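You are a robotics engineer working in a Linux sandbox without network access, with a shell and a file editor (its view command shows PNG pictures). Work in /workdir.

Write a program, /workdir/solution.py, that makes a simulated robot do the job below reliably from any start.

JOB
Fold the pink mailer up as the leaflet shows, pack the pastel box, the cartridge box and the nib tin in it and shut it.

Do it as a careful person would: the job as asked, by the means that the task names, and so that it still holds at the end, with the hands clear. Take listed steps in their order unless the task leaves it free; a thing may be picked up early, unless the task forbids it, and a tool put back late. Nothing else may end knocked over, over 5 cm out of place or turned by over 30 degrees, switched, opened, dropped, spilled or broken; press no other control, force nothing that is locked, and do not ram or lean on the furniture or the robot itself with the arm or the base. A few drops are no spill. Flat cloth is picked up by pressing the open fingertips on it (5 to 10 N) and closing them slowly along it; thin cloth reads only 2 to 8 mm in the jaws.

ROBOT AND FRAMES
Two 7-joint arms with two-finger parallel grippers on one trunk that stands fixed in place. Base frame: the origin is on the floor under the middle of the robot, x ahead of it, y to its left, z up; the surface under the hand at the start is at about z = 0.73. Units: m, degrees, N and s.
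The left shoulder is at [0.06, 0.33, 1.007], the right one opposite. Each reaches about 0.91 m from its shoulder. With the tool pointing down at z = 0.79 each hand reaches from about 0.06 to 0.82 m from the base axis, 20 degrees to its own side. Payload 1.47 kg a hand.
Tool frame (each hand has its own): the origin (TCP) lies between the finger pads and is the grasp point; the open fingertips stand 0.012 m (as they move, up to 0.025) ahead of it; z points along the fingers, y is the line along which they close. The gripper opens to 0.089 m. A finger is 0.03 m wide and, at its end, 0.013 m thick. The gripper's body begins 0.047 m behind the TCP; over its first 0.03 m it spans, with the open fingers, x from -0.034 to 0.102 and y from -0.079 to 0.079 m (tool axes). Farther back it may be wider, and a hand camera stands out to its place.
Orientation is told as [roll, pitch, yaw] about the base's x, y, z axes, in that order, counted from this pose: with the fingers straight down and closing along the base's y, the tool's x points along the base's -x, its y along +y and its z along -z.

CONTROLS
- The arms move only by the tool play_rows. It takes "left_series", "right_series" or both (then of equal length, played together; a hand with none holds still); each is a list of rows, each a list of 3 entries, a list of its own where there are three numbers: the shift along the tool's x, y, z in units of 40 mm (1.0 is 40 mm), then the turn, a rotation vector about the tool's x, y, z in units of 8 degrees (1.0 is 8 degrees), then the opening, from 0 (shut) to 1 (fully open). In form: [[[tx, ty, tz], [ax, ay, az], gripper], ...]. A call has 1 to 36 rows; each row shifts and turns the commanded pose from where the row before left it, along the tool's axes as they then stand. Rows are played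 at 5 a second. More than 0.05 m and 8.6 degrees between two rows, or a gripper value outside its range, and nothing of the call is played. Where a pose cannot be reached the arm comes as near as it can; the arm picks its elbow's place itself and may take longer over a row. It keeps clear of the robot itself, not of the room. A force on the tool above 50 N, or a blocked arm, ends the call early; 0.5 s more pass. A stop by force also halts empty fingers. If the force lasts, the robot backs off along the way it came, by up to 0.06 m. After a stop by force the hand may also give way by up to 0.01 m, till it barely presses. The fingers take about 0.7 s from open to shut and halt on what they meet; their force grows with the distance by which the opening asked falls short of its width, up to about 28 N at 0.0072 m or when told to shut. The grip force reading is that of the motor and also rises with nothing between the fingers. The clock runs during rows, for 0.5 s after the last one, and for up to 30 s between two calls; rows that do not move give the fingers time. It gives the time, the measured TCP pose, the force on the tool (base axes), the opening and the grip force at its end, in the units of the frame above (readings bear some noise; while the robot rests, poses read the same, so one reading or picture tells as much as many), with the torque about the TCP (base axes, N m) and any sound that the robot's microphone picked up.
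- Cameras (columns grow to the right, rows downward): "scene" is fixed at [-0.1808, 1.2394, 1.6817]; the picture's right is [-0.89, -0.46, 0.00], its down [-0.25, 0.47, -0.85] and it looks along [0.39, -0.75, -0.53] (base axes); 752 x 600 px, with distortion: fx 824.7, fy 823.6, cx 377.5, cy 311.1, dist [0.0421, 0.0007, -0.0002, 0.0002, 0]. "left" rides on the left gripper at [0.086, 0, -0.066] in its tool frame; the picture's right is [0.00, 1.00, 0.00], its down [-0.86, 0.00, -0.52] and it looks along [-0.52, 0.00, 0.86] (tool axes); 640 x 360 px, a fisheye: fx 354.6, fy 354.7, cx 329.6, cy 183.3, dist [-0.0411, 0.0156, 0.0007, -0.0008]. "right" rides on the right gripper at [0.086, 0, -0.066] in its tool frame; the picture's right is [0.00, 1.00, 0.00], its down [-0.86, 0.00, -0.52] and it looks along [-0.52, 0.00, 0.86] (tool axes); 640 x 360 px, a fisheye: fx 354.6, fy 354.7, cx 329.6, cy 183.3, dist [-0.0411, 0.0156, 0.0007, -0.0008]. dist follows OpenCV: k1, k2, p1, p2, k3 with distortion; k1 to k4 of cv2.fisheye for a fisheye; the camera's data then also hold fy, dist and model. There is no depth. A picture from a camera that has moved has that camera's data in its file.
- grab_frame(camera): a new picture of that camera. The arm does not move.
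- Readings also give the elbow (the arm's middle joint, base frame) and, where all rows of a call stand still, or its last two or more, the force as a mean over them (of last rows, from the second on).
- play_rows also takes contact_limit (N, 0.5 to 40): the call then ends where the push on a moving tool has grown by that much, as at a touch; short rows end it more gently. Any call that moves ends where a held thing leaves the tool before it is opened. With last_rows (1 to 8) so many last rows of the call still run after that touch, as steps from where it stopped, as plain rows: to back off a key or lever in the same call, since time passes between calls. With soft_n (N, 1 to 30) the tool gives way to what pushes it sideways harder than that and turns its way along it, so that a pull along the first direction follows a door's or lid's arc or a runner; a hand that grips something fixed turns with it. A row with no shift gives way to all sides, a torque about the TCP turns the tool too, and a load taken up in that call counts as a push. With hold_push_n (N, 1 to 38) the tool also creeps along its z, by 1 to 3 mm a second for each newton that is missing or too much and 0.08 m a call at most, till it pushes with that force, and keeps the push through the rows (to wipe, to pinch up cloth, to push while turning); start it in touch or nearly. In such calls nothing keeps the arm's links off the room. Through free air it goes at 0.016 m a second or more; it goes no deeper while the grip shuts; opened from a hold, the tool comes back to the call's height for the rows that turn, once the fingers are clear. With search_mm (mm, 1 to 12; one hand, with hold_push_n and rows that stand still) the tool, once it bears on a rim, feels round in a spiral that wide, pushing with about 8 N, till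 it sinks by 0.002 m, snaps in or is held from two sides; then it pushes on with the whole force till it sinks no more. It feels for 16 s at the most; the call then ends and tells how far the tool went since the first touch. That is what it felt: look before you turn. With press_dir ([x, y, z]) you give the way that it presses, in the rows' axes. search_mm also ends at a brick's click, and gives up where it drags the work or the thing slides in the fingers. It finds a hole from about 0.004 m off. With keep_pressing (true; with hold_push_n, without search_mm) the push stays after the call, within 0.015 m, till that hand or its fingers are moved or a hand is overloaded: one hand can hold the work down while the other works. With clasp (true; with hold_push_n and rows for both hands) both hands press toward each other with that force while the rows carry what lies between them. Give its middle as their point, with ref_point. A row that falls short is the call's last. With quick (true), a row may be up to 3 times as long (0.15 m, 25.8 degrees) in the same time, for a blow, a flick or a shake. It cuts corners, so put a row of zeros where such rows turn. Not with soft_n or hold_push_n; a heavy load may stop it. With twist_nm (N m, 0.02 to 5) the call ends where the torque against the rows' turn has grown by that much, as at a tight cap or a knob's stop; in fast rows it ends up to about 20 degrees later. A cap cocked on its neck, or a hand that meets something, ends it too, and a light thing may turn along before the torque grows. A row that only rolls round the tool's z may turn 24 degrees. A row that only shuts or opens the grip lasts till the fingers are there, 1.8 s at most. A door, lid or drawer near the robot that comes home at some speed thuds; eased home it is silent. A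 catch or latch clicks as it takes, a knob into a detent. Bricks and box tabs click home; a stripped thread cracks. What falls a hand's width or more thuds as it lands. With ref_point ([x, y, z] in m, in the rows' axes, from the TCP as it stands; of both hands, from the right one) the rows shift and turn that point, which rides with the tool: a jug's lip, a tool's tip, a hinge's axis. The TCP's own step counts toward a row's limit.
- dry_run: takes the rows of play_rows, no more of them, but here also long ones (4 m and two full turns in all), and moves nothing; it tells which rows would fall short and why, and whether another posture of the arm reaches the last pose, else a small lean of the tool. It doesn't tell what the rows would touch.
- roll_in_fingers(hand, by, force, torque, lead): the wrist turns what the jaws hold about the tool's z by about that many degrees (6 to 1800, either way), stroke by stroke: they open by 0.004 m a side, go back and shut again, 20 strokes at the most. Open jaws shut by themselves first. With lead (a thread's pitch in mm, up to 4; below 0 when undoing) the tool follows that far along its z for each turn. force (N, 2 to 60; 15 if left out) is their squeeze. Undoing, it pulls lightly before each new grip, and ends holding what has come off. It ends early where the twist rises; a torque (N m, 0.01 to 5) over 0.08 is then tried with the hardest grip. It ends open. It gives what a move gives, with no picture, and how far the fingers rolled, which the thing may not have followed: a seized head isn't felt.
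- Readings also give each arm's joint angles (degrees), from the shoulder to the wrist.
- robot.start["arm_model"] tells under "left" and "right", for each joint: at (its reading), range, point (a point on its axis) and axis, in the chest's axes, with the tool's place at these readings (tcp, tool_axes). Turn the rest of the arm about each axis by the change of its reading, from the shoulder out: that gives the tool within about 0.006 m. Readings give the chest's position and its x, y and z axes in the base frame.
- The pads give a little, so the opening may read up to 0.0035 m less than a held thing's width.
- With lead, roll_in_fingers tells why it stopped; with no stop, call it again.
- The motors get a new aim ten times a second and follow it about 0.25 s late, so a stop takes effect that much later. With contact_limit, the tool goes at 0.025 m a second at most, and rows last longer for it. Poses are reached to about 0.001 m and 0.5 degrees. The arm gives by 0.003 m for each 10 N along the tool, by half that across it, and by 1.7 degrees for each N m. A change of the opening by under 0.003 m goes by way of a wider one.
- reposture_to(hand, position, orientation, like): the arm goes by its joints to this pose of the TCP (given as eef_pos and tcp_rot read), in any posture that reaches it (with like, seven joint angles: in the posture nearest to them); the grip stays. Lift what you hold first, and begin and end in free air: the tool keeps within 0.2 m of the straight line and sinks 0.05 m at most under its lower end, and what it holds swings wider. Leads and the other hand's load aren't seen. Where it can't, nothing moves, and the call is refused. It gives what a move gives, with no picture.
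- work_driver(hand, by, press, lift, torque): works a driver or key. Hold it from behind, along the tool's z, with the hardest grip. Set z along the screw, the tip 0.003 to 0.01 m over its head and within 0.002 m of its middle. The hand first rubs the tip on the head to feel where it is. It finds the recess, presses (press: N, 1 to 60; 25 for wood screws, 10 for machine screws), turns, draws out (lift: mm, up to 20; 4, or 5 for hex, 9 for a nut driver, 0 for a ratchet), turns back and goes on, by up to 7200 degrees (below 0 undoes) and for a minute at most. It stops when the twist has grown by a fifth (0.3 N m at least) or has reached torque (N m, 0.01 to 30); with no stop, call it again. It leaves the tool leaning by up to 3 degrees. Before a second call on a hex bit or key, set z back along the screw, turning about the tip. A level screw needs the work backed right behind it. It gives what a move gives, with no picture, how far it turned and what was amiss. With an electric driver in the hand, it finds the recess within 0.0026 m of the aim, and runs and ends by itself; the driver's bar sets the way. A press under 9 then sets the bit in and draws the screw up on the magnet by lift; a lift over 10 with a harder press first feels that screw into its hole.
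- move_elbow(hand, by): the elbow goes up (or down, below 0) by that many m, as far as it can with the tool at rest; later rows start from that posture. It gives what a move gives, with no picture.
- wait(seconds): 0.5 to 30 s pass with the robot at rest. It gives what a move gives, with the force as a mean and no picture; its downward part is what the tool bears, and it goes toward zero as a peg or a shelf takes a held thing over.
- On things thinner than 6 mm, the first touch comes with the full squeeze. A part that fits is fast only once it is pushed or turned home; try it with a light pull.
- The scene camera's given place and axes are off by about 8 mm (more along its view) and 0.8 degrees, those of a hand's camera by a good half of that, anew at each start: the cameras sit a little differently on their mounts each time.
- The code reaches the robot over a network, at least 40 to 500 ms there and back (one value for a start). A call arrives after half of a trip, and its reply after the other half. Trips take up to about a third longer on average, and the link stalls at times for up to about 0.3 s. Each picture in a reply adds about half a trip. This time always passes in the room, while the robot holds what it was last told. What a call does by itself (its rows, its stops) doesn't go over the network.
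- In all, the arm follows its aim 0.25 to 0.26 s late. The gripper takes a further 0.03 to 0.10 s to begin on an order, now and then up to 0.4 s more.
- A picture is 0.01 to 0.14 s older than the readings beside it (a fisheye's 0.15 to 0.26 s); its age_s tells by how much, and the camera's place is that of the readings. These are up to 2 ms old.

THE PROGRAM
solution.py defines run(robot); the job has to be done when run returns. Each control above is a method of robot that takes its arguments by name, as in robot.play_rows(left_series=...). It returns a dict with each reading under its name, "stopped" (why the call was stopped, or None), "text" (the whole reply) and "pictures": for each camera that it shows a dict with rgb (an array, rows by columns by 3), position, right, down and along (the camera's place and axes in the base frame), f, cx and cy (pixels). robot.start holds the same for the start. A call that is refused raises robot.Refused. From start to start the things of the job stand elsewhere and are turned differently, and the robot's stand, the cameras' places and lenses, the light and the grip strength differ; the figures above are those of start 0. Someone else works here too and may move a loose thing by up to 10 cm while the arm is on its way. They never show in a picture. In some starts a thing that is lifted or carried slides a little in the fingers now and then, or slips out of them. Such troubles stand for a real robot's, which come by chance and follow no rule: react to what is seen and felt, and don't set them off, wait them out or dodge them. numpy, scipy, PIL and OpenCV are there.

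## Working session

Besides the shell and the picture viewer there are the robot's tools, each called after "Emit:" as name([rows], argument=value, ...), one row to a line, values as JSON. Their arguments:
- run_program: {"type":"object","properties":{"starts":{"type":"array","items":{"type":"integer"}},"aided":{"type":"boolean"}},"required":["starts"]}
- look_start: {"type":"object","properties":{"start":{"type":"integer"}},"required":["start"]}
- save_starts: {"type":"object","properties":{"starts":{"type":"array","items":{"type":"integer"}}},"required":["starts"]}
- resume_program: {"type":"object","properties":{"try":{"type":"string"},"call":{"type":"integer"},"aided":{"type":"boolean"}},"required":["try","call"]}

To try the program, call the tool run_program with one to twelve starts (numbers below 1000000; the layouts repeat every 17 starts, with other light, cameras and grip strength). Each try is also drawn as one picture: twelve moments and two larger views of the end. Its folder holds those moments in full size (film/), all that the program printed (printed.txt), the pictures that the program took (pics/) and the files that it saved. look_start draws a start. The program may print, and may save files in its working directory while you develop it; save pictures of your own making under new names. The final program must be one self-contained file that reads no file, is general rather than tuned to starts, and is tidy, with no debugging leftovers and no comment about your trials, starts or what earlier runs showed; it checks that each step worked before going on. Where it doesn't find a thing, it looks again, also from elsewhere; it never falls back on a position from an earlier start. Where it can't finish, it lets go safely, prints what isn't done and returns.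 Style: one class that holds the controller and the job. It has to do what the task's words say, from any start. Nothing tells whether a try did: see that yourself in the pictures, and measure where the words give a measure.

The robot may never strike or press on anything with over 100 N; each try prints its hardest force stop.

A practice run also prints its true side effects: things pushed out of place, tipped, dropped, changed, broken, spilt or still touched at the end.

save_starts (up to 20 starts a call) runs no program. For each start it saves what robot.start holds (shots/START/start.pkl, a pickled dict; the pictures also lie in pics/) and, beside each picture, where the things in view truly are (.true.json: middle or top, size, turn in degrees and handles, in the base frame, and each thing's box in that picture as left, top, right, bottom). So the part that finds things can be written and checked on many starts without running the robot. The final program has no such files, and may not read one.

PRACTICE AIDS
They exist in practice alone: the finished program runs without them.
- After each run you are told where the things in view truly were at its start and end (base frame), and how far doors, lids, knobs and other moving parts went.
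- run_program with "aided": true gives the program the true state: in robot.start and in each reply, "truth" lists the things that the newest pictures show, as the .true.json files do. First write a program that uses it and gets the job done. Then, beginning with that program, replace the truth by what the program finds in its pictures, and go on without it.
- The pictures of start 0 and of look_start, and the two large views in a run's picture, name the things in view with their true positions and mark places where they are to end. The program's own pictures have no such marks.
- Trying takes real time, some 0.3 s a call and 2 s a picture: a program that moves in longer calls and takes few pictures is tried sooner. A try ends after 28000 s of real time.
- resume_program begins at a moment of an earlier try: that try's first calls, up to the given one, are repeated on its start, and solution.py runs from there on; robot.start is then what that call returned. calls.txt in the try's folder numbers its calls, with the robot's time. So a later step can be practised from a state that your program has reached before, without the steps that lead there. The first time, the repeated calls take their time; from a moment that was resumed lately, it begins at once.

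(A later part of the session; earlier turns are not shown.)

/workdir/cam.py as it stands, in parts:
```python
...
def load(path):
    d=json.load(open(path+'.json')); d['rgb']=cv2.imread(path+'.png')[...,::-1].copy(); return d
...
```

```bash
cd /workdir; sed -n 840,1240p job.py; cat dev.py; cat lg.sh
```

```text
        self.press(hand, -UP, 6)
        sunk = self.aim[hand].p - poses[0].p
        self.move(hand, *(shifted(pose, sunk, 6.5) for pose in poses[1:]))
        away = -6 * inward * np.exp(1j * yaws[-1])
        self.move(hand, shifted(poses[-1], vec(away.real, away.imag, 0), 4), shifted(poses[-1], vec(away.real, away.imag, 25)))
        yaw = yaws[-1]
        origin = middles[-1] - BALANCE * np.exp(1j * yaw)
        self.box = inner(self.table, origin.real, origin.imag, np.degrees(yaw))

    # Folding

    def half(self, hand):
        """The mailer's frame, mirrored so that +x is this hand's side."""
        return Frame(self.box.origin, self.box.axes @ np.diag([SIDE[hand], 1, 1]))

    def meet_edge(self, hand, pose, outward, newtons, height, on_table=True):
        """Brings a finger down beside a flat flap and leans it on the flap's edge; gives the aim's offset."""
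        beside = shifted(pose, 8 * outward)
        self.fly(hand, shifted(beside, 20 * UP), height)
        self.move(hand, *self.land(hand, beside, 1), rest=2)
        self.move(hand, shifted(self.aim[hand], -6 * outward, 4), shifted(self.aim[hand], -11 * outward, 2), rest=2)
        for _ in range(5):
            felt = self.force(hand)
            rise = np.clip((felt[2] - 2.5) / 6, -1, 1) * on_table
            advance = np.clip((newtons - felt @ outward) / 1.8, -3, 5)
            if abs(rise) < 0.35 and abs(advance) < 0.8:
                break
            self.move(hand, shifted(self.aim[hand], rise * UP - advance * outward, 2), rest=2)
        return (self.aim[hand].p - pose.p) @ outward, (self.aim[hand].p - pose.p)[2]

    def pin_floor(self, hand, y=-8, forward=0, x=45, lean=24):
        self.hold(hand, stance(self.half(hand), (x, y, CARD), 0, (lean, -forward), 12), 110)

    def let_go(self, hand):
        """Takes a pinning finger off the card and the hand out of the way."""
        pose = self.measured(hand)._replace(gap=self.aim[hand].gap)
        self.move(hand, shifted(pose, 3 * UP, 4), shifted(pose, 70 * UP))
        self.busy.discard(hand)

    def raise_front(self, hand):
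        hinge = inner(self.half(hand), 30, -49, -90)

        def pad(angle, depth, length=55):
            lean = np.interp(angle, (20, 70), (8, 3))
            x, _, z = on_flap(angle, length, depth)
            return stance(hinge, (x, 0, z), 90, (lean, 0), OPEN, (OPEN / 2, 0), 14)
        short, _ = self.meet_edge(hand, pad(0, 6), hinge.axes[:, 0], 5, 100, False)
        self.move(hand, *(pad(angle, 7, 55 + short) for angle in (3, 8, 15, 23, 32)), pad(45, 7, 55 + short / 2),
                  pad(58, 7), pad(70, 8), pad(80, 10), *(pad(angle, 11) for angle in range(90, 151, 10)),
                  shifted(pad(150, 11), hinge.axes @ vec(-2, 0, -5), 4))
        self.dwell(20)
        self.move(hand, *(pad(angle, 11) for angle in (135, 120, 105, 90)), pad(78, 5), shifted(pad(72, 0), 30 * UP))

    def pinch_ear(self, hand):
        """Lifts a back ear by its edge and takes it between the fingers; gives the grip's pose."""
        hinge = inner(self.half(hand), 85, 71, 0)

        def pad(angle, depth, gap=56, back=0, length=45):
            return stance(hinge, on_flap(angle, length, depth), 90, (gap / 16, back), gap, (gap / 2, 0), 14)
        short, low = self.meet_edge(hand, pad(0, CARD / 2), hinge.axes[:, 0], 7, 100)
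        self.move(hand, *(pad(angle, CARD / 2 - low, length=45 + short) for angle in (1, 3, 6, 10, 15, 20, 26, 32, 39, 46)),
                  pad(58, 3, length=45 + short / 2), pad(70, 4), pad(80, 12), pad(88, 22, back=15), pad(88, 26, back=30))
        grip = stance(hinge, (0, 0, 20), 90, (0, 30))
        self.move(hand, *(pad(88, 26, gap, 30) for gap in (40, 25, 12)), grip, rest=4)

    def crank_back(self, hand, *stops):
        """Turns the back wall by its pinched ear, through these angles of the wall and the ear."""
        hinge, crease = inner(self.half(hand), 85, 71, 0), inner(self.half(hand), 85, 49, 90)
        grip = stance(hinge, (0, 0, 20), 90, (0, 30))
        wall, ear = np.array(stops).T
        marks = np.r_[0, np.cumsum(np.hypot(np.diff(wall), np.diff(ear)))]
        self.move(hand, *(swung(swung(grip, hinge, np.interp(mark, marks, ear) - 90), crease, np.interp(mark, marks, wall))
                          for mark in np.linspace(0, marks[-1], int(marks[-1] // 7) + 2)[1:]), swing=7.5, rest=1)

    def release_ear(self, hand):
        loose = self.aim[hand]._replace(gap=30)
        clear = shifted(loose, -50 * loose.R[:, 2])
        self.move(hand, loose, loose, loose, clear, shifted(clear, self.half(hand).axes @ vec(70, 0, 190), 45))
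        self.home(hand, stance(self.half(hand), (250, 0, 230), 0, gap=30))

    def slide_box(self, hand, goal):
        """Drags the box by its front wall to another place."""
        def grip(frame, gap, z=22):
            return stance(frame, (30 * SIDE[hand], -49, z), 90 - 90 * SIDE[hand], gap=gap, step=14)
        self.fly(hand, shifted(grip(self.box, 50, 70), -6 * self.box.axes[:, 1]), 110)
        self.move(hand, grip(self.box, 50), grip(self.box, 20), grip(self.box, 0), rest=4)
        self.move(hand, grip(goal, 0), rest=2)
        self.move(hand, grip(goal, 44), grip(goal, 44), grip(goal, 44), grip(goal, 44, 90))
        self.box = goal

    def fold_back_ear(self, hand):
        """Swings a back ear in till it nearly lies on its wall."""
        def finger(x, y, z=15):
            return stance(self.half(hand), (x + 14, y, z), 0, (24, np.interp(y, (34, 60), (-12, 0))), step=14)
        self.fly(hand, finger(150, 76, 24), 110)
        sweep = [finger(*stop) for stop in ((118, 76), (118, 58), (114, 42), (105, 31), (93, 23), (80, 18), (68, 21), (59, 28), (55, 34))]
        self.move(hand, *sweep, rest=2)
        self.move(hand, finger(62, 18), finger(80, 8), finger(110, 8), finger(140, 0, 30))

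    def fold_front_ear(self, hand):
        """Swings a front ear in with one finger, while the other backs its wall."""
        half = self.half(hand)

        def jaws(x, inside, outside, z=22):
            return stance(half, (85 + x, -49 - (inside + outside) / 2, z), 0, gap=outside - inside, step=14)
        self.fly(hand, jaws(33, 47, 97, 50), 100)
        self.move(hand, *(jaws(*stop) for stop in ((33, 47, 97), (33, 5, 55), (31, -12, 38), (22, -24, 26), (5, -27, 23),
                                                   (-10, -24, 10), (-20, -17, 3), (-24, -10, 1))), rest=3)
        self.move(hand, *(jaws(*stop) for stop in ((-20, -19, 1), (-8, -26, 1), (8, -28, 2), (25, -28, 6), (50, -28, 10))))

    def raise_side(self, hand):
        """Stands the inner wall up by its edge, then lifts the outer wall by the fold between the two."""
        half = self.half(hand)
        top, foot, inward = inner(half, 146.5, -5, 0), inner(half, 88, -5, 0), -half.axes[:, 0]
        arc = (1, 3, 6, 10, 15, 20, 26, 32, 39, 46)

        def finger(hinge, spot, lean=0, step=12):
            return stance(hinge, spot, 0, (lean, 0), 0, (-15, 0), step)
        short, low = self.meet_edge(hand, finger(top, on_flap(0, 59, CARD / 2)), -inward, 9, 110)
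        self.move(hand, *(finger(top, on_flap(angle, 59 + short, CARD / 2 - low)) for angle in arc),
                  *(finger(top, on_flap(*stop)) for stop in ((58, 56, 4), (70, 57, 14), (80, 57, 30))),
                  finger(foot, (68, 0, 8)), finger(foot, (68, 0, low + 1), step=2.5), finger(foot, (59, 0, low + 1), step=3), rest=1)
        self.press(hand, inward, 10, 0.45, 6)
        reach = (foot.origin - tip(self.aim[hand])) @ inward - 15
        self.move(hand, *(finger(foot, on_flap(angle, reach, CARD / 2 - low)) for angle in arc),
                  *(finger(foot, on_flap(*stop)) for stop in ((56, 55, 4), (66, 56, 7), (76, 56, 10), (84, 56, 12))), rest=1)
        self.move(hand, finger(half, (165, -5, 42), step=20), finger(half, (215, -15, 110), step=40))

    def square_back(self, hand):
        """Pushes the standing lid forward by its top, till the back wall's ears stand on the floor."""
        def finger(y, z=180):
            return stance(self.half(hand), (0, y, z), 0, gap=0, part=(0, -12), step=12)
        behind = 62 + 200 * max(0, cos(self.folds['back wall']))
        self.fly(hand, finger(behind, 215), 215)
        self.move(hand, finger(behind), finger(22))
        self.dwell(8)
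        self.peek('squaring')
        self.move(hand, finger(80), finger(80, 215))

    def unclamp(self, hand):
        pose = self.measured(hand)._replace(gap=24)
        self.move(hand, pose._replace(gap=0, step=4), pose, pose, pose, shifted(pose, 70 * UP),
                  shifted(pose, self.half(hand).axes @ vec(110, 0, 100), 40))

    def jaws(self, hand, x, y, z, gap, lean=0, step=10):
        """The slanted jaws over a side wall, told by the inner fingertip."""
        half = self.half(hand)
        pose = stance(half, (x, y, z), 90, (0, -np.interp(lean, (0, 20), (42, 36))), gap, (-gap / 2, 0))
        return swung(pose, Frame(point(half, x, y, z), half.axes), -lean, step)

    def astride(self, hand, z, gap, step=10):
        return self.jaws(hand, 85.5 - gap / 2, 28, z, gap, step=step)

    def roll_side(self, hand):
        """Sweeps the inner wall over with one finger, while the other comes down behind the outer wall."""
        self.fly(hand, self.jaws(hand, 180, 4, 76, 54, 32), 110)
        sweep = ((140, 4, 76, 54, 32), (112, 4, 84, 54, 32), (68, 4, 86, 54, 32), (53, 4, 72, 50, 22), (50, 6, 56, 45, 10),
                 (51, 12, 46, 40))
        self.move(hand, *(self.jaws(hand, *stop) for stop in sweep), rest=1)

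    def latch_side(self, hand):
        """Squeezes both walls upright, then presses on the fold with the palm till the tab snaps into its slot."""
        half = self.half(hand)
        self.move(hand, *(self.jaws(hand, 91 - gap, 28, 29, gap) for gap in (29, 24, 20, 16)), self.astride(hand, 29, 11),
                  self.astride(hand, 29, 2), rest=3)
        self.move(hand, *[self.astride(hand, 29, 8.5)] * 3)
        clicks = self.clicks
        for z in (13, 10, 7, 4, 2):
            self.move(hand, self.jaws(hand, 80, 28, z, 8.5, step=2.5), rest=1)
            if self.clicks > clicks or self.force(hand)[2] > 36:
                break
        self.move(hand, self.astride(hand, 22, 24), self.astride(hand, 30, 24), self.jaws(hand, 74, -10, 105, 24, step=25),
                  self.jaws(hand, 180, -20, 200, 24, step=45))
        self.home(hand, stance(half, (250, 0, 230), 0, gap=24))

    def hold_side(self, hand):
        """Holds the box by a finished side wall."""
        def jaws(z, gap, step=14):
            return stance(self.half(hand), (84.5, -22, z), -90, (0, -14), gap, step=step)
        self.fly(hand, shifted(jaws(100, 34), 110 * self.half(hand).axes[:, 0]), 110)
        self.move(hand, jaws(80, 34, 35), jaws(30, 34), jaws(30, 20), jaws(30, 0), rest=3)
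        self.move(hand, jaws(28, 0, 2))

    def lid(self, hand):
        """The frame of the standing lid: z runs up from the foot of the back wall, y points out of its back."""
        half = self.half(hand)
        return Frame(point(half, 0, 49, CARD / 2), half.axes @ turn((1, 0, 0), -self.lid_lean))

    def from_side(self, hand, camera):
        """Lays the tool over, beside the lid."""
        self.home(hand, stance(self.half(hand), (240, 40, 230), camera))
        self.move(hand, stance(self.lid(hand), (170, 0, 180), camera, (78, 0), 44), swing=12, quick=True)

    def fold_tuck(self, hand):
        """Rolls the tuck flap over by its side edge: not far, since its spring is what holds the lid shut."""
        lid = self.lid(hand)
        crease = Frame(point(lid, 0, CARD / 2, 149.5), lid.axes[:, [2, 0, 1]] * (1, 1, -1))

        def jaws(x, gap, angle):
            return swung(stance(lid, (x, 0, 176.5), 0, (78, 0), gap), crease, angle)
        self.move(hand, jaws(54, 44, 0), jaws(54, 20, 0), jaws(54, 0, 0), rest=3)
        self.move(hand, *(jaws(54, 0, angle) for angle in range(7, 113, 7)), swing=7.5, rest=1)
        self.move(hand, jaws(54, 0, 70), *[jaws(54, 24, 62)] * 2, jaws(135, 24, 62), swing=7.5)

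    def fold_wing(self, hand):
        """Sweeps a wing round with the front finger, then squeezes it flat against the lid."""
        lid = self.lid(hand)

        def jaws(x, y, gap=0, z=96):
            return stance(lid, (77.3 + x, y + 7 + gap / 2, z), 180, (78, 0), gap, step=10)
        self.move(hand, jaws(90, 10)._replace(step=25), jaws(34, 10)._replace(step=25))
        self.move(hand, *(jaws(*stop) for stop in ((33, -15), (29, -35), (20, -40), (10, -40), (8, -40, 20), (8, -40, 38), (-8, -40, 38),
                                                   (-22, -34, 30), (-30, -26, 21), (-30, -16, 10), (-30, -8.3))), rest=3)
        self.move(hand, jaws(-28, -24, 20), jaws(-10, -36, 32), jaws(30, -36, 32), jaws(90, -36, 32, 130)._replace(step=25))

    def stand_up(self, hand):
        self.move(hand, stance(self.lid(hand), (190, 0, 200), 180, (78, 0), self.aim[hand].gap))
        self.home(hand, stance(self.half(hand), (250, 0, 230), 0))

    def pin_side(self, hand):
        """Holds the box down by the top of a side wall, clear of the lid's way."""
        self.hold(hand, stance(self.half(hand), (88.5, 0, 57.5), 0, (20, 0), 56, (-9, 0)), 190, 26)

    def shut_lid(self, hand):
        """The back finger pushes the lid down; on the way the front one bends the tuck in past the front wall."""
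        half = self.half(hand)

        def on_lid(angle, off=0):
            return complex(48, 56.3) + complex(52.5, -CARD / 2 - off) * np.exp(1j * np.radians(90 + angle))

        def jaws(angle, lean, gap, off=0, step=8):
            back = on_lid(angle, off)
            return stance(half, (25, back.real, back.imag), 0, (-3, -lean), gap, (0, gap / 2), step)

        def astride(angle, fold):
            span = (42 + complex(28, -CARD / 2) * np.exp(1j * np.radians(fold)) + CARD / 2 * 1j) * np.exp(1j * np.radians(angle - 90))
            return jaws(angle, np.angle(span, True), abs(span))
        start = jaws(-6, -20, 86, 14)
        self.fly(hand, shifted(start, -60 * start.R[:, 2]), 210)
        self.move(hand, start._replace(step=20), *(jaws(angle, -20, 86) for angle in (-4, 10, 24, 36)), rest=1)
        self.move(hand, jaws(42, -28, 63), *(astride(*stop) for stop in ((44, 58), (45, 72), (46, 86), (48, 100), (52, 108))), rest=1)
        self.move(hand, astride(60, 110), astride(69, 110), rest=1)
        self.move(hand, jaws(71, 11, 50), jaws(76, 0, 58), jaws(84, -8, 62), jaws(90, -8, 62, step=4), rest=1)
        self.press(hand, -UP, 8)

        def front(y, z, step):
            return stance(half, (25, y, z), 0, (-3, -14), 62, (0, -31), step)
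        self.move(hand, jaws(90, -8, 62, 5, 4), front(-72, 60, 10), front(-70, 47, 6), front(-50.5, 47, 4), rest=1)
        self.move(hand, front(-62, 52, 6), front(-62, 130, 25))

    # The job

    def attempt(self, hand, action, creases, y=-70):
        """Repeats a fold till the pictures show each crease at its least angle or more."""
        for _ in range(3):
            action(hand)
            self.locate(hand, creases, y)
            if all(self.folds[name] >= least for name, least in creases.items()):
                return
        raise RuntimeError(f'the {" and the ".join(creases)} would not stay folded')

    def bring_box(self, x):
        goal = inner(self.table, x, self.bench.imag, -90)
        if np.linalg.norm(goal.origin - self.box.origin) > 25 or abs(wrap(azimuth(self.box.axes[:, 0]) + 90)) > 5:
            self.slide_box('right', goal)
            self.locate('right')

    def fold_front(self):
        self.locate('right')
        self.pin_floor('left', 25, -5)
        self.locate('right')
        self.folds.update({'left front ear': -18, 'right front ear': -18})
        self.attempt('right', self.raise_front, {'front wall': 78})
        self.let_go('left')
        self.locate('left')
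        self.bring_box(min(self.bench.real, self.edge + 160))

    def fold_back(self):
        self.pin_floor('left', 25, -5)
        self.locate('right')
        self.pinch_ear('right')
        self.let_go('left')
        self.hold('left', stance(self.half('left'), (172, 0, CARD), 0, (12, 0)), 110)
        self.crank_back('right', (0, 90), (45, 90), (70, 50), (85, 0), (100, -22), (125, -32), (157, -37))
        self.dwell(28)
        self.crank_back('right', (157, -37), (125, -30), (100, -12), (94, -5))
        self.release_ear('right')
        self.folds.update({'back wall': 88, 'lid': 0, 'right back ear': -6, 'left back ear': -18})
        self.locate('right', ['back wall'])
        self.let_go('left')
        self.locate('left')
        self.bring_box(self.bench.real)

    def fold_ears(self, hand):
        self.pin_floor(OTHER[hand], x=45 if hand == 'right' else 32)
        self.locate(hand)
        self.fold_back_ear(hand)
        self.folds[hand + ' back ear'] = 82
        self.locate(hand)
        self.fold_front_ear(hand)
        self.folds[hand + ' front ear'] = 90
        self.locate(hand, y=40)
        if hand == 'right':
            self.let_go('left')
            self.locate('left')

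    def fold_side(self, hand):
        if hand == 'right':
            self.pin_floor('left', x=28, lean=20)
            self.locate('right')
        self.square_back(hand)
        self.locate(hand, ['back wall'], 40)
        self.raise_side(hand)
        self.folds.update({hand + ' outer wall': 46, hand + ' wall top': 20, hand + ' inner wall': 70})
        self.peek('raised', HANDS)
        self.locate(hand)
        self.roll_side(hand)
        self.peek('rolled', HANDS)
        self.latch_side(hand)
        self.folds.update({hand + ' outer wall': 90, hand + ' wall top': 83, hand + ' inner wall': 97})
        self.locate(hand)
        self.let_go(OTHER[hand])
        self.locate(OTHER[hand])

    def fold_lid_flaps(self):
        self.hold_side('right')
        self.locate('left')
        self.from_side('left', 0)
        self.fold_tuck('left')
        self.folds['tuck'] = 58
        self.move('left', *(stance(self.lid('left'), (170, 0, 170), camera, (78, 0), 24, step=40) for camera in (0, 90, 180)),
                  swing=20, quick=True)
        self.fold_wing('left')
        self.folds['left wing'] = 94
        self.unclamp('right')
        self.stand_up('left')
        self.locate('left')
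        self.hold_side('left')
        self.locate('right')
        self.from_side('right', 180)
        self.fold_wing('right')
        self.folds['right wing'] = 94
        self.unclamp('left')
        self.stand_up('right')
        self.locate('right')

    def pack(self):
        self.pin_side('right')
        self.locate('left')
        for name, first, last in (('pastel box', -14, -44.5), ('cartridge box', 20, 49.5), ('nib tin', 5, 5)):
            for _ in range(5):
                self.reckon_room(name)
                frame, grip, _ = self.packing_grip(name)
                if self.pick('left', name, frame, grip, 185):
                    break
            self.stow('left', THINGS[name], grip, first, last)
            del self.things[name]
            self.snap('left', stance(self.box, (0, -50, 130), -90), 130)
            self.locate('left')

    def shut(self):
        self.shut_lid('left')
        self.folds.update({'lid': 90, 'tuck': 88})
        self.locate('left')
        self.let_go('right')
        self.locate('right')

    def prepare(self):
        self.survey()
        self.choose_site()
        self.clear_site()
        self.place_blank()
        self.calibrate(self.site, 220)

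    def steps(self):
        return [(self.prepare,), (self.fold_front,), (self.fold_back,), (self.fold_ears, 'right'), (self.fold_ears, 'left'),
                (self.fold_side, 'left'), (self.fold_side, 'right'), (self.fold_lid_flaps,), (self.pack,), (self.shut,)]
import os,sys,pickle,time,traceback
from job import *
np.set_printoptions(precision=1,suppress=True,linewidth=200)
PIV={'front wall':(0,-49),'back wall':(0,49),'right outer wall':(88,0),'left outer wall':(-88,0)}
FLATPIV={'lid':((0,104),['back wall']),'tuck':((0,198.5),['back wall','lid']),'right inner wall':((150,0),['right outer wall']),'left inner wall':((-150,0),['left outer wall'])}
def pl(b): return np.r_[b.origin[:2],azimuth(b.axes[:,0])]
def ab(k): return ''.join(w[0] for w in k.split()) if 'wing' not in k else k[0]+'wi'
def tidy(T): return {t['name'].replace('pink mailer ','').replace('lid wing','wing').replace('tuck flap','tuck'):t for t in T}
def true_box(t):
    m=t.get('pink mailer')
    if not m: return None
    A=[(0,0)];Bp=[m['centre'][:2]]
    for k,v in PIV.items():
        if k in t: A.append(v); Bp.append(t[k]['pivot'][:2])
    for k,(v,pre) in FLATPIV.items():
        if k in t and all(p in t and abs(t[p]['now'])<4 for p in pre): A.append(v); Bp.append(t[k]['pivot'][:2])
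    A=np.array(A,float); Bp=1000*np.array(Bp); a=A-A.mean(0); b=Bp-Bp.mean(0)
    y0=np.radians(m['yaw']); W=2*60**2
    yaw=np.degrees(np.arctan2((a[:,0]*b[:,1]-a[:,1]*b[:,0]).sum()+W*np.sin(y0),(a*b).sum()+W*np.cos(y0)))
    return Frame(vec(*(Bp.mean(0)-turn(UP,yaw)[:2,:2]@A.mean(0)),730),turn(UP,yaw))
def caller():
    f=sys._getframe(2); n=[]
    while f and len(n)<3:
        if f.f_code.co_name not in ('send','move','run','attempt','<module>','<listcomp>','<genexpr>','go','locate','snap','picture') and 'job' in f.f_code.co_filename: n.append('%s:%d'%(f.f_code.co_name,f.f_lineno))
        f=f.f_back
    return '<'.join(n[:2])
class Spy:
    def __init__(s,robot): s.r=robot; s.n=0; s.start=robot.start; s.Refused=robot.Refused; s.last=None
    def __getattr__(s,k):
        def call(**kw):
            s.n+=1; s.last=getattr(s.r,k)(**kw); return s.last
        return call
class Dev(MailerJob):
    OVERRIDE=True
    def __init__(s,robot):
        if 'left_eef_pos' not in robot.start: robot.start=robot.wait(seconds=0.5)
        super().__init__(Spy(robot)); s.stage=0; s.truth={}; s.looks=[]; s.wall=time.time()
        best=None
        for f in os.listdir('/workdir/aims'):
            if not f.startswith('k'): continue
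            v=np.array(f[1:-4].split('_'),float)
            d=np.abs(v[1:]-s.key()[1:]).max()+abs(v[0]-s.key()[0])*0.3
            if d<3 and (best is None or d<best[0]): best=(d,f)
        if best and s.reply['time']>0:
            s.__dict__.update(pickle.load(open('/workdir/aims/'+best[1],'rb'))); s.robot.n=s.calls; print('restored %.1f'%best[0],s.stage)
    def key(s): return np.r_[s.reply['time'],[1000*v for h in HANDS for v in s.reply[h+'_eef_pos']]]
    def say(s,*a): print(*a,file=open('log.txt','a'))
    def mark(s,tag):
        s.reply=s.robot.wait(seconds=0.5); s.calls=s.robot.n
        pickle.dump({k:v for k,v in s.__dict__.items() if k not in('robot','reply','looks','wall','debug','room')},open('/workdir/aims/k'+'_'.join('%.1f'%v for v in s.key())+'.pkl','wb'))
        s.say('MARK',tag,'call',s.robot.n,'t',s.reply['time'],'wall %.0f'%(time.time()-s.wall))
    def log(s,h,trouble=None):
        notes=' '.join(l for l in s.reply['text'].split('\n') if l and not l.startswith(('time','left_','right_','chest','left joints','right joints','stops so far')))
        c=caller()
        if trouble or 'sound' in notes or 'click' in notes or 'heard' in notes: s.say('! ',s.robot.n,h,c,notes[:200])
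        m=s.measured(h); a=s.aim[h]; F=s.box or s.table
        s.say(f'  {s.robot.n} {h[0]} t={s.reply["time"]:.0f} {c} tip={(tip(m)-F.origin)@F.axes} err={(m.p-a.p)@F.axes} F={s.force(h)@F.axes} gap={m.gap:.1f} q={[round(v) for v in s.reply[h+"_joint angles"]]} el={1000*s.reply[h+"_elbow"][2]:.0f} oF={s.force(OTHER[h])@F.axes}')
    def send(s,h,path,**kw):
        t=super().send(h,path,**kw); s.log(h,t); return t
    def home(s,h,p): super().home(h,p); s.log(h)
    def picture(s,h):
        p=super().picture(h); s.truth=tidy(s.robot.last.get('truth',[]))
        s.looks.append(dict(n=s.robot.n,hand=h,box=s.box,folds=dict(s.folds),mount=s.mount,wood=dict(s.wood),truth=s.truth,by=caller(),things=dict(s.things)))
        pickle.dump(s.looks,open('looks.pkl','wb')); return p
    def peek(s,tag,cams=('scene',)):
        t={}
        for c in cams: t.update(tidy(s.robot.grab_frame(camera=c).get('truth',[])))
        b=true_box(t); m=t.get('pink mailer',{})
        for k,pan in (('back wall','lid'),):
            if k not in t and pan in t and b: v=(1000*vec(*t[pan]['pivot'])-b.origin)@b.axes; t[k]={'now':np.degrees(np.arctan2(v[2]-1.3,v[1]-49))}
        l='PEEK %d %s %s tilt %s '%(s.robot.n,tag,b and pl(b),m.get('tilt'))+' '.join('%s=%.0f'%(ab(k),t[k]['now']) for k in PANELS if abs(t.get(k,{}).get('now',0))>2)
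        s.say(l)
    def fit(s,sittings,*a,**kw):
        q=super().fit(sittings,*a,**kw); t=true_box(s.truth)
        e=np.r_[(s.box.origin-t.origin)@t.axes[:,:2],wrap(pl(s.box)[2]-pl(t)[2])] if t else None
        ang=' '.join('%s=%s/%s'%(ab(k),'%.0f'%s.folds[k] if k in s.folds else '','%.0f'%s.truth[k]['now'] if k in s.truth else '') for k in PANELS if k in s.folds or abs(s.truth.get(k,{}).get('now',0))>2)
        s.say('SEE',s.robot.n,sittings[-1][1][-1].hand[0],caller(),pl(s.box),'err',e,'q=%.2f/%.1f'%q,ang)
        return q
    def locate(s,h,*a,**kw):
        try: super().locate(h,*a,**kw)
        except RuntimeError:
            if not(s.OVERRIDE and s.truth): raise
            s.say('!  LOST')
        t=true_box(s.truth)
        if s.OVERRIDE and t:
            if np.linalg.norm(s.box.origin-t.origin)>2.5 or abs(wrap(pl(s.box)[2]-pl(t)[2]))>1.5: s.say('!  OVERRIDE'); s.box=t
            for k,v in s.truth.items():
                if k in s.folds and abs(s.folds[k]-v['now'])>8: s.folds[k]=v['now']
    def find_thing(s,pictures,name):
        f=super().find_thing(pictures,name); t=s.truth.get(name)
        s.say('THING',s.robot.n,name,caller(),f and pl(f),'%.2f'%s.debug,t and (t['centre'],t['yaw'],t['tilt'])); return f
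    def push_blank(s,*a):
        super().push_blank(*a); s.say('PUSH',a,pl(s.box))
    def go(s,until=99):
        S=s.steps()
        try:
            while s.stage<min(until,len(S)):
                f,*a=S[s.stage]; f(*a); s.stage+=1; s.mark('after %s %s'%(f.__name__,a))
            print('DONE',s.stage)
        except Exception as e:
            s.say('! ',traceback.format_exc()); print('FAILED',S[s.stage][0].__name__,repr(e)[:200]); s.robot.grab_frame(camera='scene')
#!/bin/bash
# lg.sh RUNDIR [all]
f=$(ls -d /workdir/runs/$1*)
for d in $f; do echo "== $d"; if [ -z "$2" ]; then grep -v "^  " $d/log.txt | grep -v "let_go.*left the tool" | cut -c1-250; else cut -c1-230 $d/log.txt | sed -e 's/ el=[0-9]*//' | awk "/$2/,/${3:-ZZZ}/"; fi; done
```

View /workdir/v/b.png

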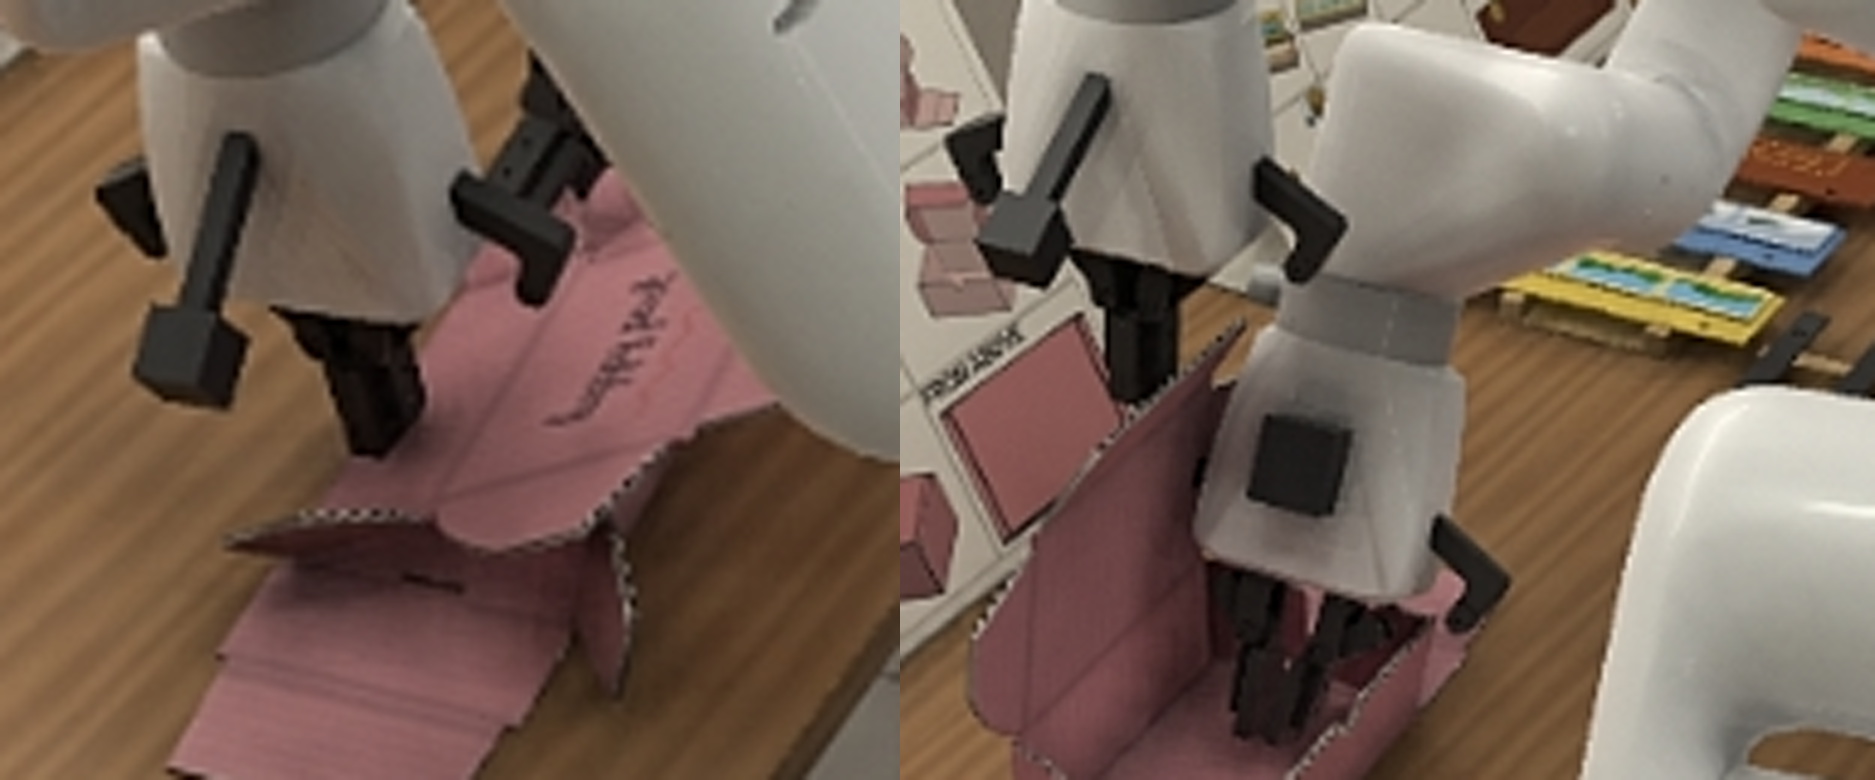

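```bash
cd /workdir; ./lg.sh 115; cat cam.py; cat mont.py; cat kin.py; grep -n "def pin_floor" -A4 job_v1.py job_v2.py; grep -n "def clamp_ears" -A22 job_v2.py; ls runs | tail -20
```

```text
== /workdir/runs/115_start0
SEE 66 r fold_front:1108 [327.1 -43.8 -90.4] err [-0.   0.  -0.1] q=0.99/0.2 
SEE 72 r fold_front:1110 [326.8 -44.2 -90.4] err [ 0.2 -0.4  0.1] q=0.99/0.2 
SEE 82 r fold_front:1112 [329.4 -45.5 -88.8] err [ 0.5 -0.6  0.1] q=0.97/0.2 fw=88/88 rfe=-13/ lfe=-13/-13
SEE 87 l fold_front:1114 [330.3 -45.3 -89. ] err [ 0.2 -0.4  0.1] q=0.98/0.2 fw=91/88 rfe=-14/-13 lfe=-13/-13
SEE 93 r bring_box:1105<fold_front:1115 [392.7 -25.6 -89.7] err [-0.  -0.4  0.1] q=0.98/0.2 fw=89/88 rfe=-14/-13 lfe=-13/-13
MARK after fold_front [] call 94 t 237.3 wall 65
SEE 100 r fold_back:1119 [392.2 -26.2 -89.7] err [ 0.5 -0.8  0.2] q=0.96/0.2 fw=89/88 rfe=-14/ lfe=-14/-13
SEE 122 r fold_back:1128 [391.6 -26.5 -90.6] err [ 0.3 -0.3  0.2] q=0.97/0.2 fw=90/87 bw=88/88 l=0/ rfe=-14/ rbe=-9/ lfe=-14/-13 lbe=-21/-19
SEE 125 l fold_back:1130 [391.3 -26.1 -90.5] err [ 0.1 -0.7  0.2] q=0.97/0.2 fw=91/ bw=88/ l=-0/1 rfe=-14/-13 rbe=-6/ lfe=-14/-13 lbe=-22/
SEE 131 r bring_box:1105<fold_back:1131 [478.7 -24.5 -90.1] err [ 0.2 -0.3 -0. ] q=0.98/0.2 fw=91/88 bw=84/ l=5/1 rfe=-14/-13 rbe=-8/-6 lfe=-14/-13 lbe=-20/
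MARK after fold_back [] call 132 t 356.1 wall 181
SEE 138 r fold_ears:1135 [477.1 -24.3 -89.4] err [ 0.3 -0.7  0.3] q=0.94/0.2 fw=82/84 bw=82/84 l=5/1 rfe=-1/-13 rbe=-7/ lfe=-12/-13 lbe=-21/-19
SEE 143 r fold_ears:1138 [481.9 -21.6 -85.9] err [-0.1 -1.1  0.2] q=0.95/0.3 fw=84/84 bw=73/74 l=4/-2 rfe=-13/-13 rbe=82/73 lfe=-12/-13 lbe=-22/-19
SEE 148 r fold_ears:1141 [483.2 -22.6 -85.6] err [ 0.5 -0.5  0. ] q=0.86/0.3 fw=84/86 bw=74/74 l=1/-2 rfe=94/90 rbe=72/ rwi=/9 lfe=-12/-13 lbe=-22/-19
SEE 151 l fold_ears:1144 [482.5 -22.5 -85.6] err [ 0.2 -1.5  0.3] q=0.92/0.2 fw=76/ bw=72/ l=13/-2 rfe=94/90 rbe=71/73 rwi=/9 lfe=-2/-13 lbe=-21/
MARK after fold_ears ['right'] call 152 t 403.2 wall 222
SEE 158 l fold_ears:1135 [481.6 -22.7 -85.9] err [ 0.4 -0.6 -0.1] q=0.93/0.2 fw=77/84 bw=72/74 l=5/-1 rfe=98/90 rbe=71/73 rwi=/9 lfe=-3/-13 lbe=-21/
SEE 163 l fold_ears:1138 [485.6 -26.1 -88.9] err [ 0.1 -0.5 -0.1] q=0.93/0.2 fw=74/84 bw=72/74 l=9/-1 rfe=102/90 rbe=71/73 rwi=/9 lfe=-3/-13 lbe=84/74
SEE 168 l fold_ears:1141 [486.9 -26.1 -89.7] err [ 0.6 -1.1  0.1] q=0.92/0.3 fw=83/85 bw=75/74 l=-2/-1 rfe=90/90 rbe=67/73 rwi=/9 lfe=93/92 lbe=73/74
MARK after fold_ears ['left'] call 169 t 444.0 wall 257
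PEEK 173 squaring [486.  -24.8 -88.7] tilt 0 fw=80 bw=86 l=9 t=27 rfe=90 rbe=73 rwi=-6 lfe=92 lbe=73
SEE 176 l fold_side:1151 [486.5 -25.1 -88.3] err [0.6 0.5 0.4] q=0.87/0.2 fw=77/80 bw=85/86 l=0/1 rfe=90/90 rbe=66/73 lfe=95/92 lbe=72/73
PEEK 186 raised [485.8 -24.8 -88.3] tilt 0 fw=80 bw=79 rfe=90 rbe=73 lfe=92 liw=39
SEE 188 l fold_side:1155 [484.2 -23.9 -88.4] err [-1.  -1.6 -0.1] q=0.93/0.5 fw=76/80 bw=78/79 l=-1/1 rfe=90/90 rbe=66/73 lfe=98/92 lbe=72/74 low=40/ lwt=12/ liw=68/
PEEK 192 rolled [485.8 -24.6 -88.3] tilt 0 fw=80 bw=77 rfe=90 rbe=73 lfe=91 lbe=88 low=87 lwt=10 liw=121
!  195 left latch_side:1008<fold_side:1158 stopped in row 8 (left hand): the held thing left the tool; the commanded pose is now the measured one
SEE 204 l fold_side:1160 [484.1  -7.1 -88.6] err [-17.   -1.6   0.1] q=0.79/0.3 fw=75/80 bw=79/80 l=-1/1 rfe=87/90 rbe=66/73 lfe=102/88 lbe=77/78 low=70/ lwt=83/ liw=97/
!  OVERRIDE
SEE 207 r fold_side:1162 [485.2 -24.  -88.2] err [ 0.  -0.7  0.7] q=0.80/0.2 fw=82/ bw=78/ l=5/ t=/13 rfe=87/90 rbe=67/73 lfe=91/88 lbe=79/78 low=66/51 lwt=50/37 liw=96/70
MARK after fold_side ['left'] call 208 t 538.6 wall 348
SEE 214 r fold_side:1149 [486.2 -24.4 -88.4] err [ 0.1 -0.8  0.3] q=0.97/0.3 fw=80/80 bw=78/80 l=8/1 rfe=87/90 rbe=67/73 lfe=94/88 lbe=79/78 low=50/50 lwt=37/38 liw=70/76
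PEEK 218 squaring [485.  -26.2 -90.8] tilt 0 fw=75 bw=92 l=3 t=15 rfe=90 lfe=88 lbe=87 low=50 lwt=39 liw=77
SEE 221 r fold_side:1151 [484.8 -26.5 -90.7] err [ 0.2 -0.3  0.3] q=0.98/0.2 fw=72/75 bw=84/88 l=9/2 rfe=90/90 rbe=62/ lfe=94/88 lbe=81/84 low=48/50 lwt=37/38 liw=70/76
PEEK 234 raised [485.8 -25.  -91. ] tilt 0 fw=75 bw=79 rfe=90 rbe=73 row=40 riw=41 lfe=88 lbe=77 low=50 lwt=38 liw=76
SEE 236 r fold_side:1155 [482.9 -25.5 -90.4] err [ 0.6 -3.   0.5] q=0.92/0.4 fw=75/75 bw=75/79 l=10/1 rfe=94/90 rbe=62/73 row=39/ rwt=11/ riw=69/ lfe=91/88 lbe=81/77 low=52/50 lwt=37/38 liw=70/76
!  OVERRIDE
PEEK 240 rolled [486.2 -25.  -91. ] tilt 0 fw=75 bw=77 rfe=90 rbe=89 row=88 rwt=9 riw=120 lfe=88 lbe=76 low=50 liw=76
SEE 249 r fold_side:1160 [487.1 -43.5 -90.1] err [18.3  0.1  0.3] q=0.68/0.4 fw=74/77 bw=73/78 l=1/1 rfe=94/87 rbe=77/76 row=76/ rwt=84/ riw=97/ lfe=90/88 lbe=81/76 low=49/50 lwt=37/38 liw=70/77
SEE 251 r fold_side:1160 [484.5 -46.  -90.1] err [20.7 -2.5  0.3] q=0.81/0.4 fw=77/77 bw=71/78 l=1/1 rfe=97/87 rbe=79/76 row=71/ rwt=91/ riw=94/ lfe=88/88 lbe=81/76 low=47/50 lwt=37/38 liw=70/77
!  OVERRIDE
SEE 256 l fold_side:1162 [484.7 -26.7 -89.7] err [ 2.1 -2.1 -0. ] q=0.92/0.6 fw=76/77 bw=73/ l=19/1 t=/13 rfe=86/ rbe=85/ row=52/ rwt=44/ riw=90/70 lfe=91/88 lbe=81/74 low=46/47 lwt=30/37 liw=71/70
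!  OVERRIDE
MARK after fold_side ['right'] call 257 t 651.1 wall 470
import numpy as np, cv2, json
def load(path):
    d=json.load(open(path+'.json')); d['rgb']=cv2.imread(path+'.png')[...,::-1].copy(); return d
def project(c,P):
    P=np.asarray(P,float); A=np.array([c['right'],c['down'],c['along']],float)
    q=(P-np.array(c['position']))@A.T
    k=c['dist']
    if c['model']=='fisheye':
        r=np.hypot(q[...,0],q[...,1])+1e-12; t=np.arctan2(r,q[...,2]); t2=t*t
        s=t*(1+t2*(k[0]+t2*(k[1]+t2*(k[2]+t2*k[3]))))/r
        x,y=q[...,0]*s,q[...,1]*s
    else:
        z=np.maximum(q[...,2],1e-3); a,b=q[...,0]/z,q[...,1]/z; r2=a*a+b*b; s=1+r2*(k[0]+r2*(k[1]+r2*k[4]))
        x=a*s+2*k[2]*a*b+k[3]*(r2+2*a*a); y=b*s+k[2]*(r2+2*b*b)+2*k[3]*a*b
    return np.stack([c['f']*x+c['cx'],c['fy']*y+c['cy']],-1)
def rect(c,o,ex,ey,xr,yr,res):
    xs=np.arange(xr[0],xr[1],res); ys=np.arange(yr[1],yr[0],-res)
    X,Y=np.meshgrid(xs,ys); P=np.array(o)+X[...,None]*np.array(ex)+Y[...,None]*np.array(ey)
    uv=project(c,P).astype(np.float32)
    return cv2.remap(c['rgb'],uv[...,0],uv[...,1],cv2.INTER_CUBIC)
import sys,glob,cv2,numpy as np
def mont(fs,out='/workdir/v/b.png',cols=2,scale=1.0):
    ims=[cv2.imread(f) for f in fs]
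    h=max(i.shape[0] for i in ims); w=max(i.shape[1] for i in ims)
    o=[]
    for f,i in zip(fs,ims):
        c=np.zeros((h,w,3),np.uint8); c[:i.shape[0],:i.shape[1]]=i
        cv2.putText(c,f.split('/')[-1][:-4],(4,16),0,0.55,(0,255,255),1,cv2.LINE_AA); o.append(c)
    while len(o)%cols: o.append(np.zeros((h,w,3),np.uint8))
    m=np.vstack([np.hstack(o[i:i+cols]) for i in range(0,len(o),cols)])
    if scale!=1: m=cv2.resize(m,None,fx=scale,fy=scale,interpolation=cv2.INTER_AREA if scale<1 else cv2.INTER_CUBIC)
    cv2.imwrite(out,m)
if __name__=='__main__':
    run=glob.glob('/workdir/runs/%03d_*'%int(sys.argv[1]))[0]
    pat=sys.argv[2] if len(sys.argv)>2 else '*'
    fs=sorted(sum([glob.glob(run+'/pics/'+p+'.png') for p in pat.split(',')],[]))
    fs=[f for f in fs if '/000_' not in f or pat!='*']
    mont(fs,cols=int(sys.argv[3]) if len(sys.argv)>3 else 2,scale=float(sys.argv[4]) if len(sys.argv)>4 else 1)
from core import *
class Chain:
    def __init__(s,start,h):
        m=start['arm_model'][h]; C=vec(*start['chest position']); A=np.array(start['chest axes']).T
        s.at=vec(*m['at']); s.range=np.array(m['range']); s.point=1000*(C+np.array(m['point'])@A.T); s.axis=np.array(m['axis'])@A.T
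        s.axis/=np.linalg.norm(s.axis,axis=1)[:,None]
        s.tcp=1000*(C+A@m['tcp']); s.R=A@np.array(m['tool_axes']).T
    def forward(s,q):
        R,t,pts,axes=np.eye(3),np.zeros(3),[],[]
        for p,a,d in zip(s.point,s.axis,q-s.at):
            pts.append(R@p+t); axes.append(R@a); T=turn(a,d); t=t+R@(p-T@p); R=R@T
        return R@s.tcp+t,R@s.R,np.array(pts),np.array(axes)
    def inverse(s,goal,q,q3=0):
        q=np.array(q,float); q[2]=q3; free=[0,1,3,4,5,6]
        for _ in range(60):
            p,R,pts,axes=s.forward(q)
            e=np.r_[goal.p-p,4*rotvec(goal.R@R.T)]
            if np.abs(e).max()<0.05: return q
            J=np.r_[np.radians(np.cross(axes,p-pts)).T,4*axes.T][:,free]
            d=np.linalg.solve(J.T@J+0.05*np.eye(6),J.T@e); q[free]+=d*min(1,20/np.abs(d).max())
        return None
if __name__=='__main__':
    import pickle
    for i in range(17):
        st=pickle.load(open(f'shots/{i}/start.pkl','rb'))
        print(i,[(np.round(vec(*st[h+'_eef_pos'])*1000).astype(int).tolist(),round(st[h+'_tcp_rot'][2]),np.round(st[h+'_joint angles']).astype(int).tolist()) for h in HANDS],st['chest position'],st['chest axes'][0]) if i<8 else 0
    st=pickle.load(open('shots/0/start.pkl','rb')); C={h:Chain(st,h) for h in HANDS}
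    print(C['left'].forward(vec(37,15,1,138,8,25,18))[:2],C['right'].forward(vec(-106,-21,135,130,33,51,20))[0])
    B=Frame(vec(0,0,730),0)
    for h,sg in (('left',1),('right',-1)):
        for x,y in ((350,-100),(450,-100),(550,-100),(750,-100),(450,100),(450,-300)):
            q=C[h].inverse(B.pose(x,y,10,0),vec(30,10,0,130,0,30,0)); print(h,x,y,q)
job_v1.py:402:    def pin_floor(self, hand, y=-8, forward=0, x=45, lean=24):
job_v1.py-403-        self.hold(hand, stance(self.half(hand), (x, y, CARD), 0, (lean, -forward), 12), 110)
job_v1.py-404-
job_v1.py-405-    def let_go(self, hand):
job_v1.py-406-        """Takes a pinning finger off the card and the hand out of the way."""
--
job_v2.py:866:    def pin_floor(self, hand, y=-8, forward=0, x=45, lean=24):
job_v2.py-867-        self.hold(hand, stance(self.half(hand), (x, y, CARD), 0, (lean, -forward), 12), 110)
job_v2.py-868-
job_v2.py-869-    def let_go(self, hand):
job_v2.py-870-        """Takes a pinning finger off the card and the hand out of the way."""
969:    def clamp_ears(self, hand):
970-        """Pinches both ears of a side, which holds the box with its front and back walls nearly upright.
971-
972-        Each wall is first swung square by its ear and let go, so that both spring back to the same lean.
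973-        """
974-        half = self.half(hand)
975-
976-        def jaws(y, z, gap, step=14):
977-            return stance(half, (86, y, z), -90, (0, -6 - 0.3 * y), gap, step=step)
978-        self.fly(hand, shifted(jaws(20, 100, 34), 110 * half.axes[:, 0]), 110)
979-        self.move(hand, jaws(16, 75, 34, 35), jaws(16, 40, 34))
980-        for wall, swing in ((1, 18), (-1, 10)):
981-            crease = inner(half, 86, 49 * wall, 90 * wall)
982-            start, end = (swung(jaws(20 * wall, 22, 0), crease, angle) for angle in (-swing, 0))
983-            self.move(hand, start._replace(gap=22), start._replace(gap=12), *[start] * 3, end, end, *[end._replace(gap=16)] * 3)
984-        self.move(hand, jaws(0, 23, 16), jaws(0, 23, 0), rest=3)
985-        grip = self.measured(hand)
986-        self.move(hand, shifted(self.aim[hand], -8 * UP, 2), rest=2)
987-        for _ in range(4):
988-            missing = 4.5 - (grip.p - self.measured(hand).p)[2]
989-            if missing < 0.8:
990-                break
991-            self.move(hand, shifted(self.aim[hand], -UP * min(3, missing), 2), rest=2)
105_start0
106_start0
107_start0
108_start0
109_start0
110_start0
110_start1
110_start16
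110_start5
111_start16
111_start5
112_start0
112_start1
112_start14
112_start16
112_start5
112_start7
113_start0
114_start0
115_start0
```

```bash
cd /workdir; ls runs/115_start0 runs/115_start0/pics | head -90; python3 -c "
import json;print(json.load(open('runs/115_start0/pics/'+sorted(__import__('os').listdir('runs/115_start0/pics'))[10].replace('.png','.json'))))"; tail -5 runs/115_start0/calls.txt | cut -c1-300
```

```text
runs/115_start0:
calls.txt
film
film.png
log.txt
looks.pkl
pics
printed.txt
solution.py

runs/115_start0/pics:
089_right.json
089_right.png
096_right.json
096_right.png
109_right.json
109_right.png
115_left.json
115_left.png
122_right.json
122_right.png
130_right.json
130_right.png
155_right.json
155_right.png
159_left.json
159_left.png
165_right.json
165_right.png
173_right.json
173_right.png
179_right.json
179_right.png
184_right.json
184_right.png
188_left.json
188_left.png
195_left.json
195_left.png
201_left.json
201_left.png
206_left.json
206_left.png
212_scene.json
212_scene.png
215_left.json
215_left.png
225_left.json
225_left.png
226_right.json
226_right.png
228_left.json
228_left.png
231_left.json
231_left.png
232_right.json
232_right.png
245_left.json
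245_left.png
248_right.json
248_right.png
256_right.json
256_right.png
260_scene.json
260_scene.png
263_right.json
263_right.png
276_left.json
276_left.png
277_right.json
277_right.png
279_right.json
279_right.png
282_left.json
282_left.png
283_right.json
283_right.png
293_right.json
293_right.png
295_right.json
295_right.png
300_left.json
300_left.png
{'position': [0.2725, -0.2348, 1.0056], 'right': [-0.8183, 0.5747, 0.0015], 'down': [0.4938, 0.7018, 0.5134], 'along': [0.2941, 0.4209, -0.8581], 'f': 354.6, 'cx': 329.6, 'cy': 183.3, 'fy': 354.7, 'dist': [-0.0411, 0.0156, 0.0007, -0.0008], 'model': 'fisheye', 'age_s': 0.183}
253 644.7 s play_rows
254 646.4 s play_rows
255 649.0 s play_rows
256 649.4 s grab_frame
257 651.1 s wait
```

```bash
cd /workdir; python3 mont.py 115 '225_left,226_right,231_left,232_right,276_left,277_right,282_left,283_right' 2 1
```

```text
(no output)
```

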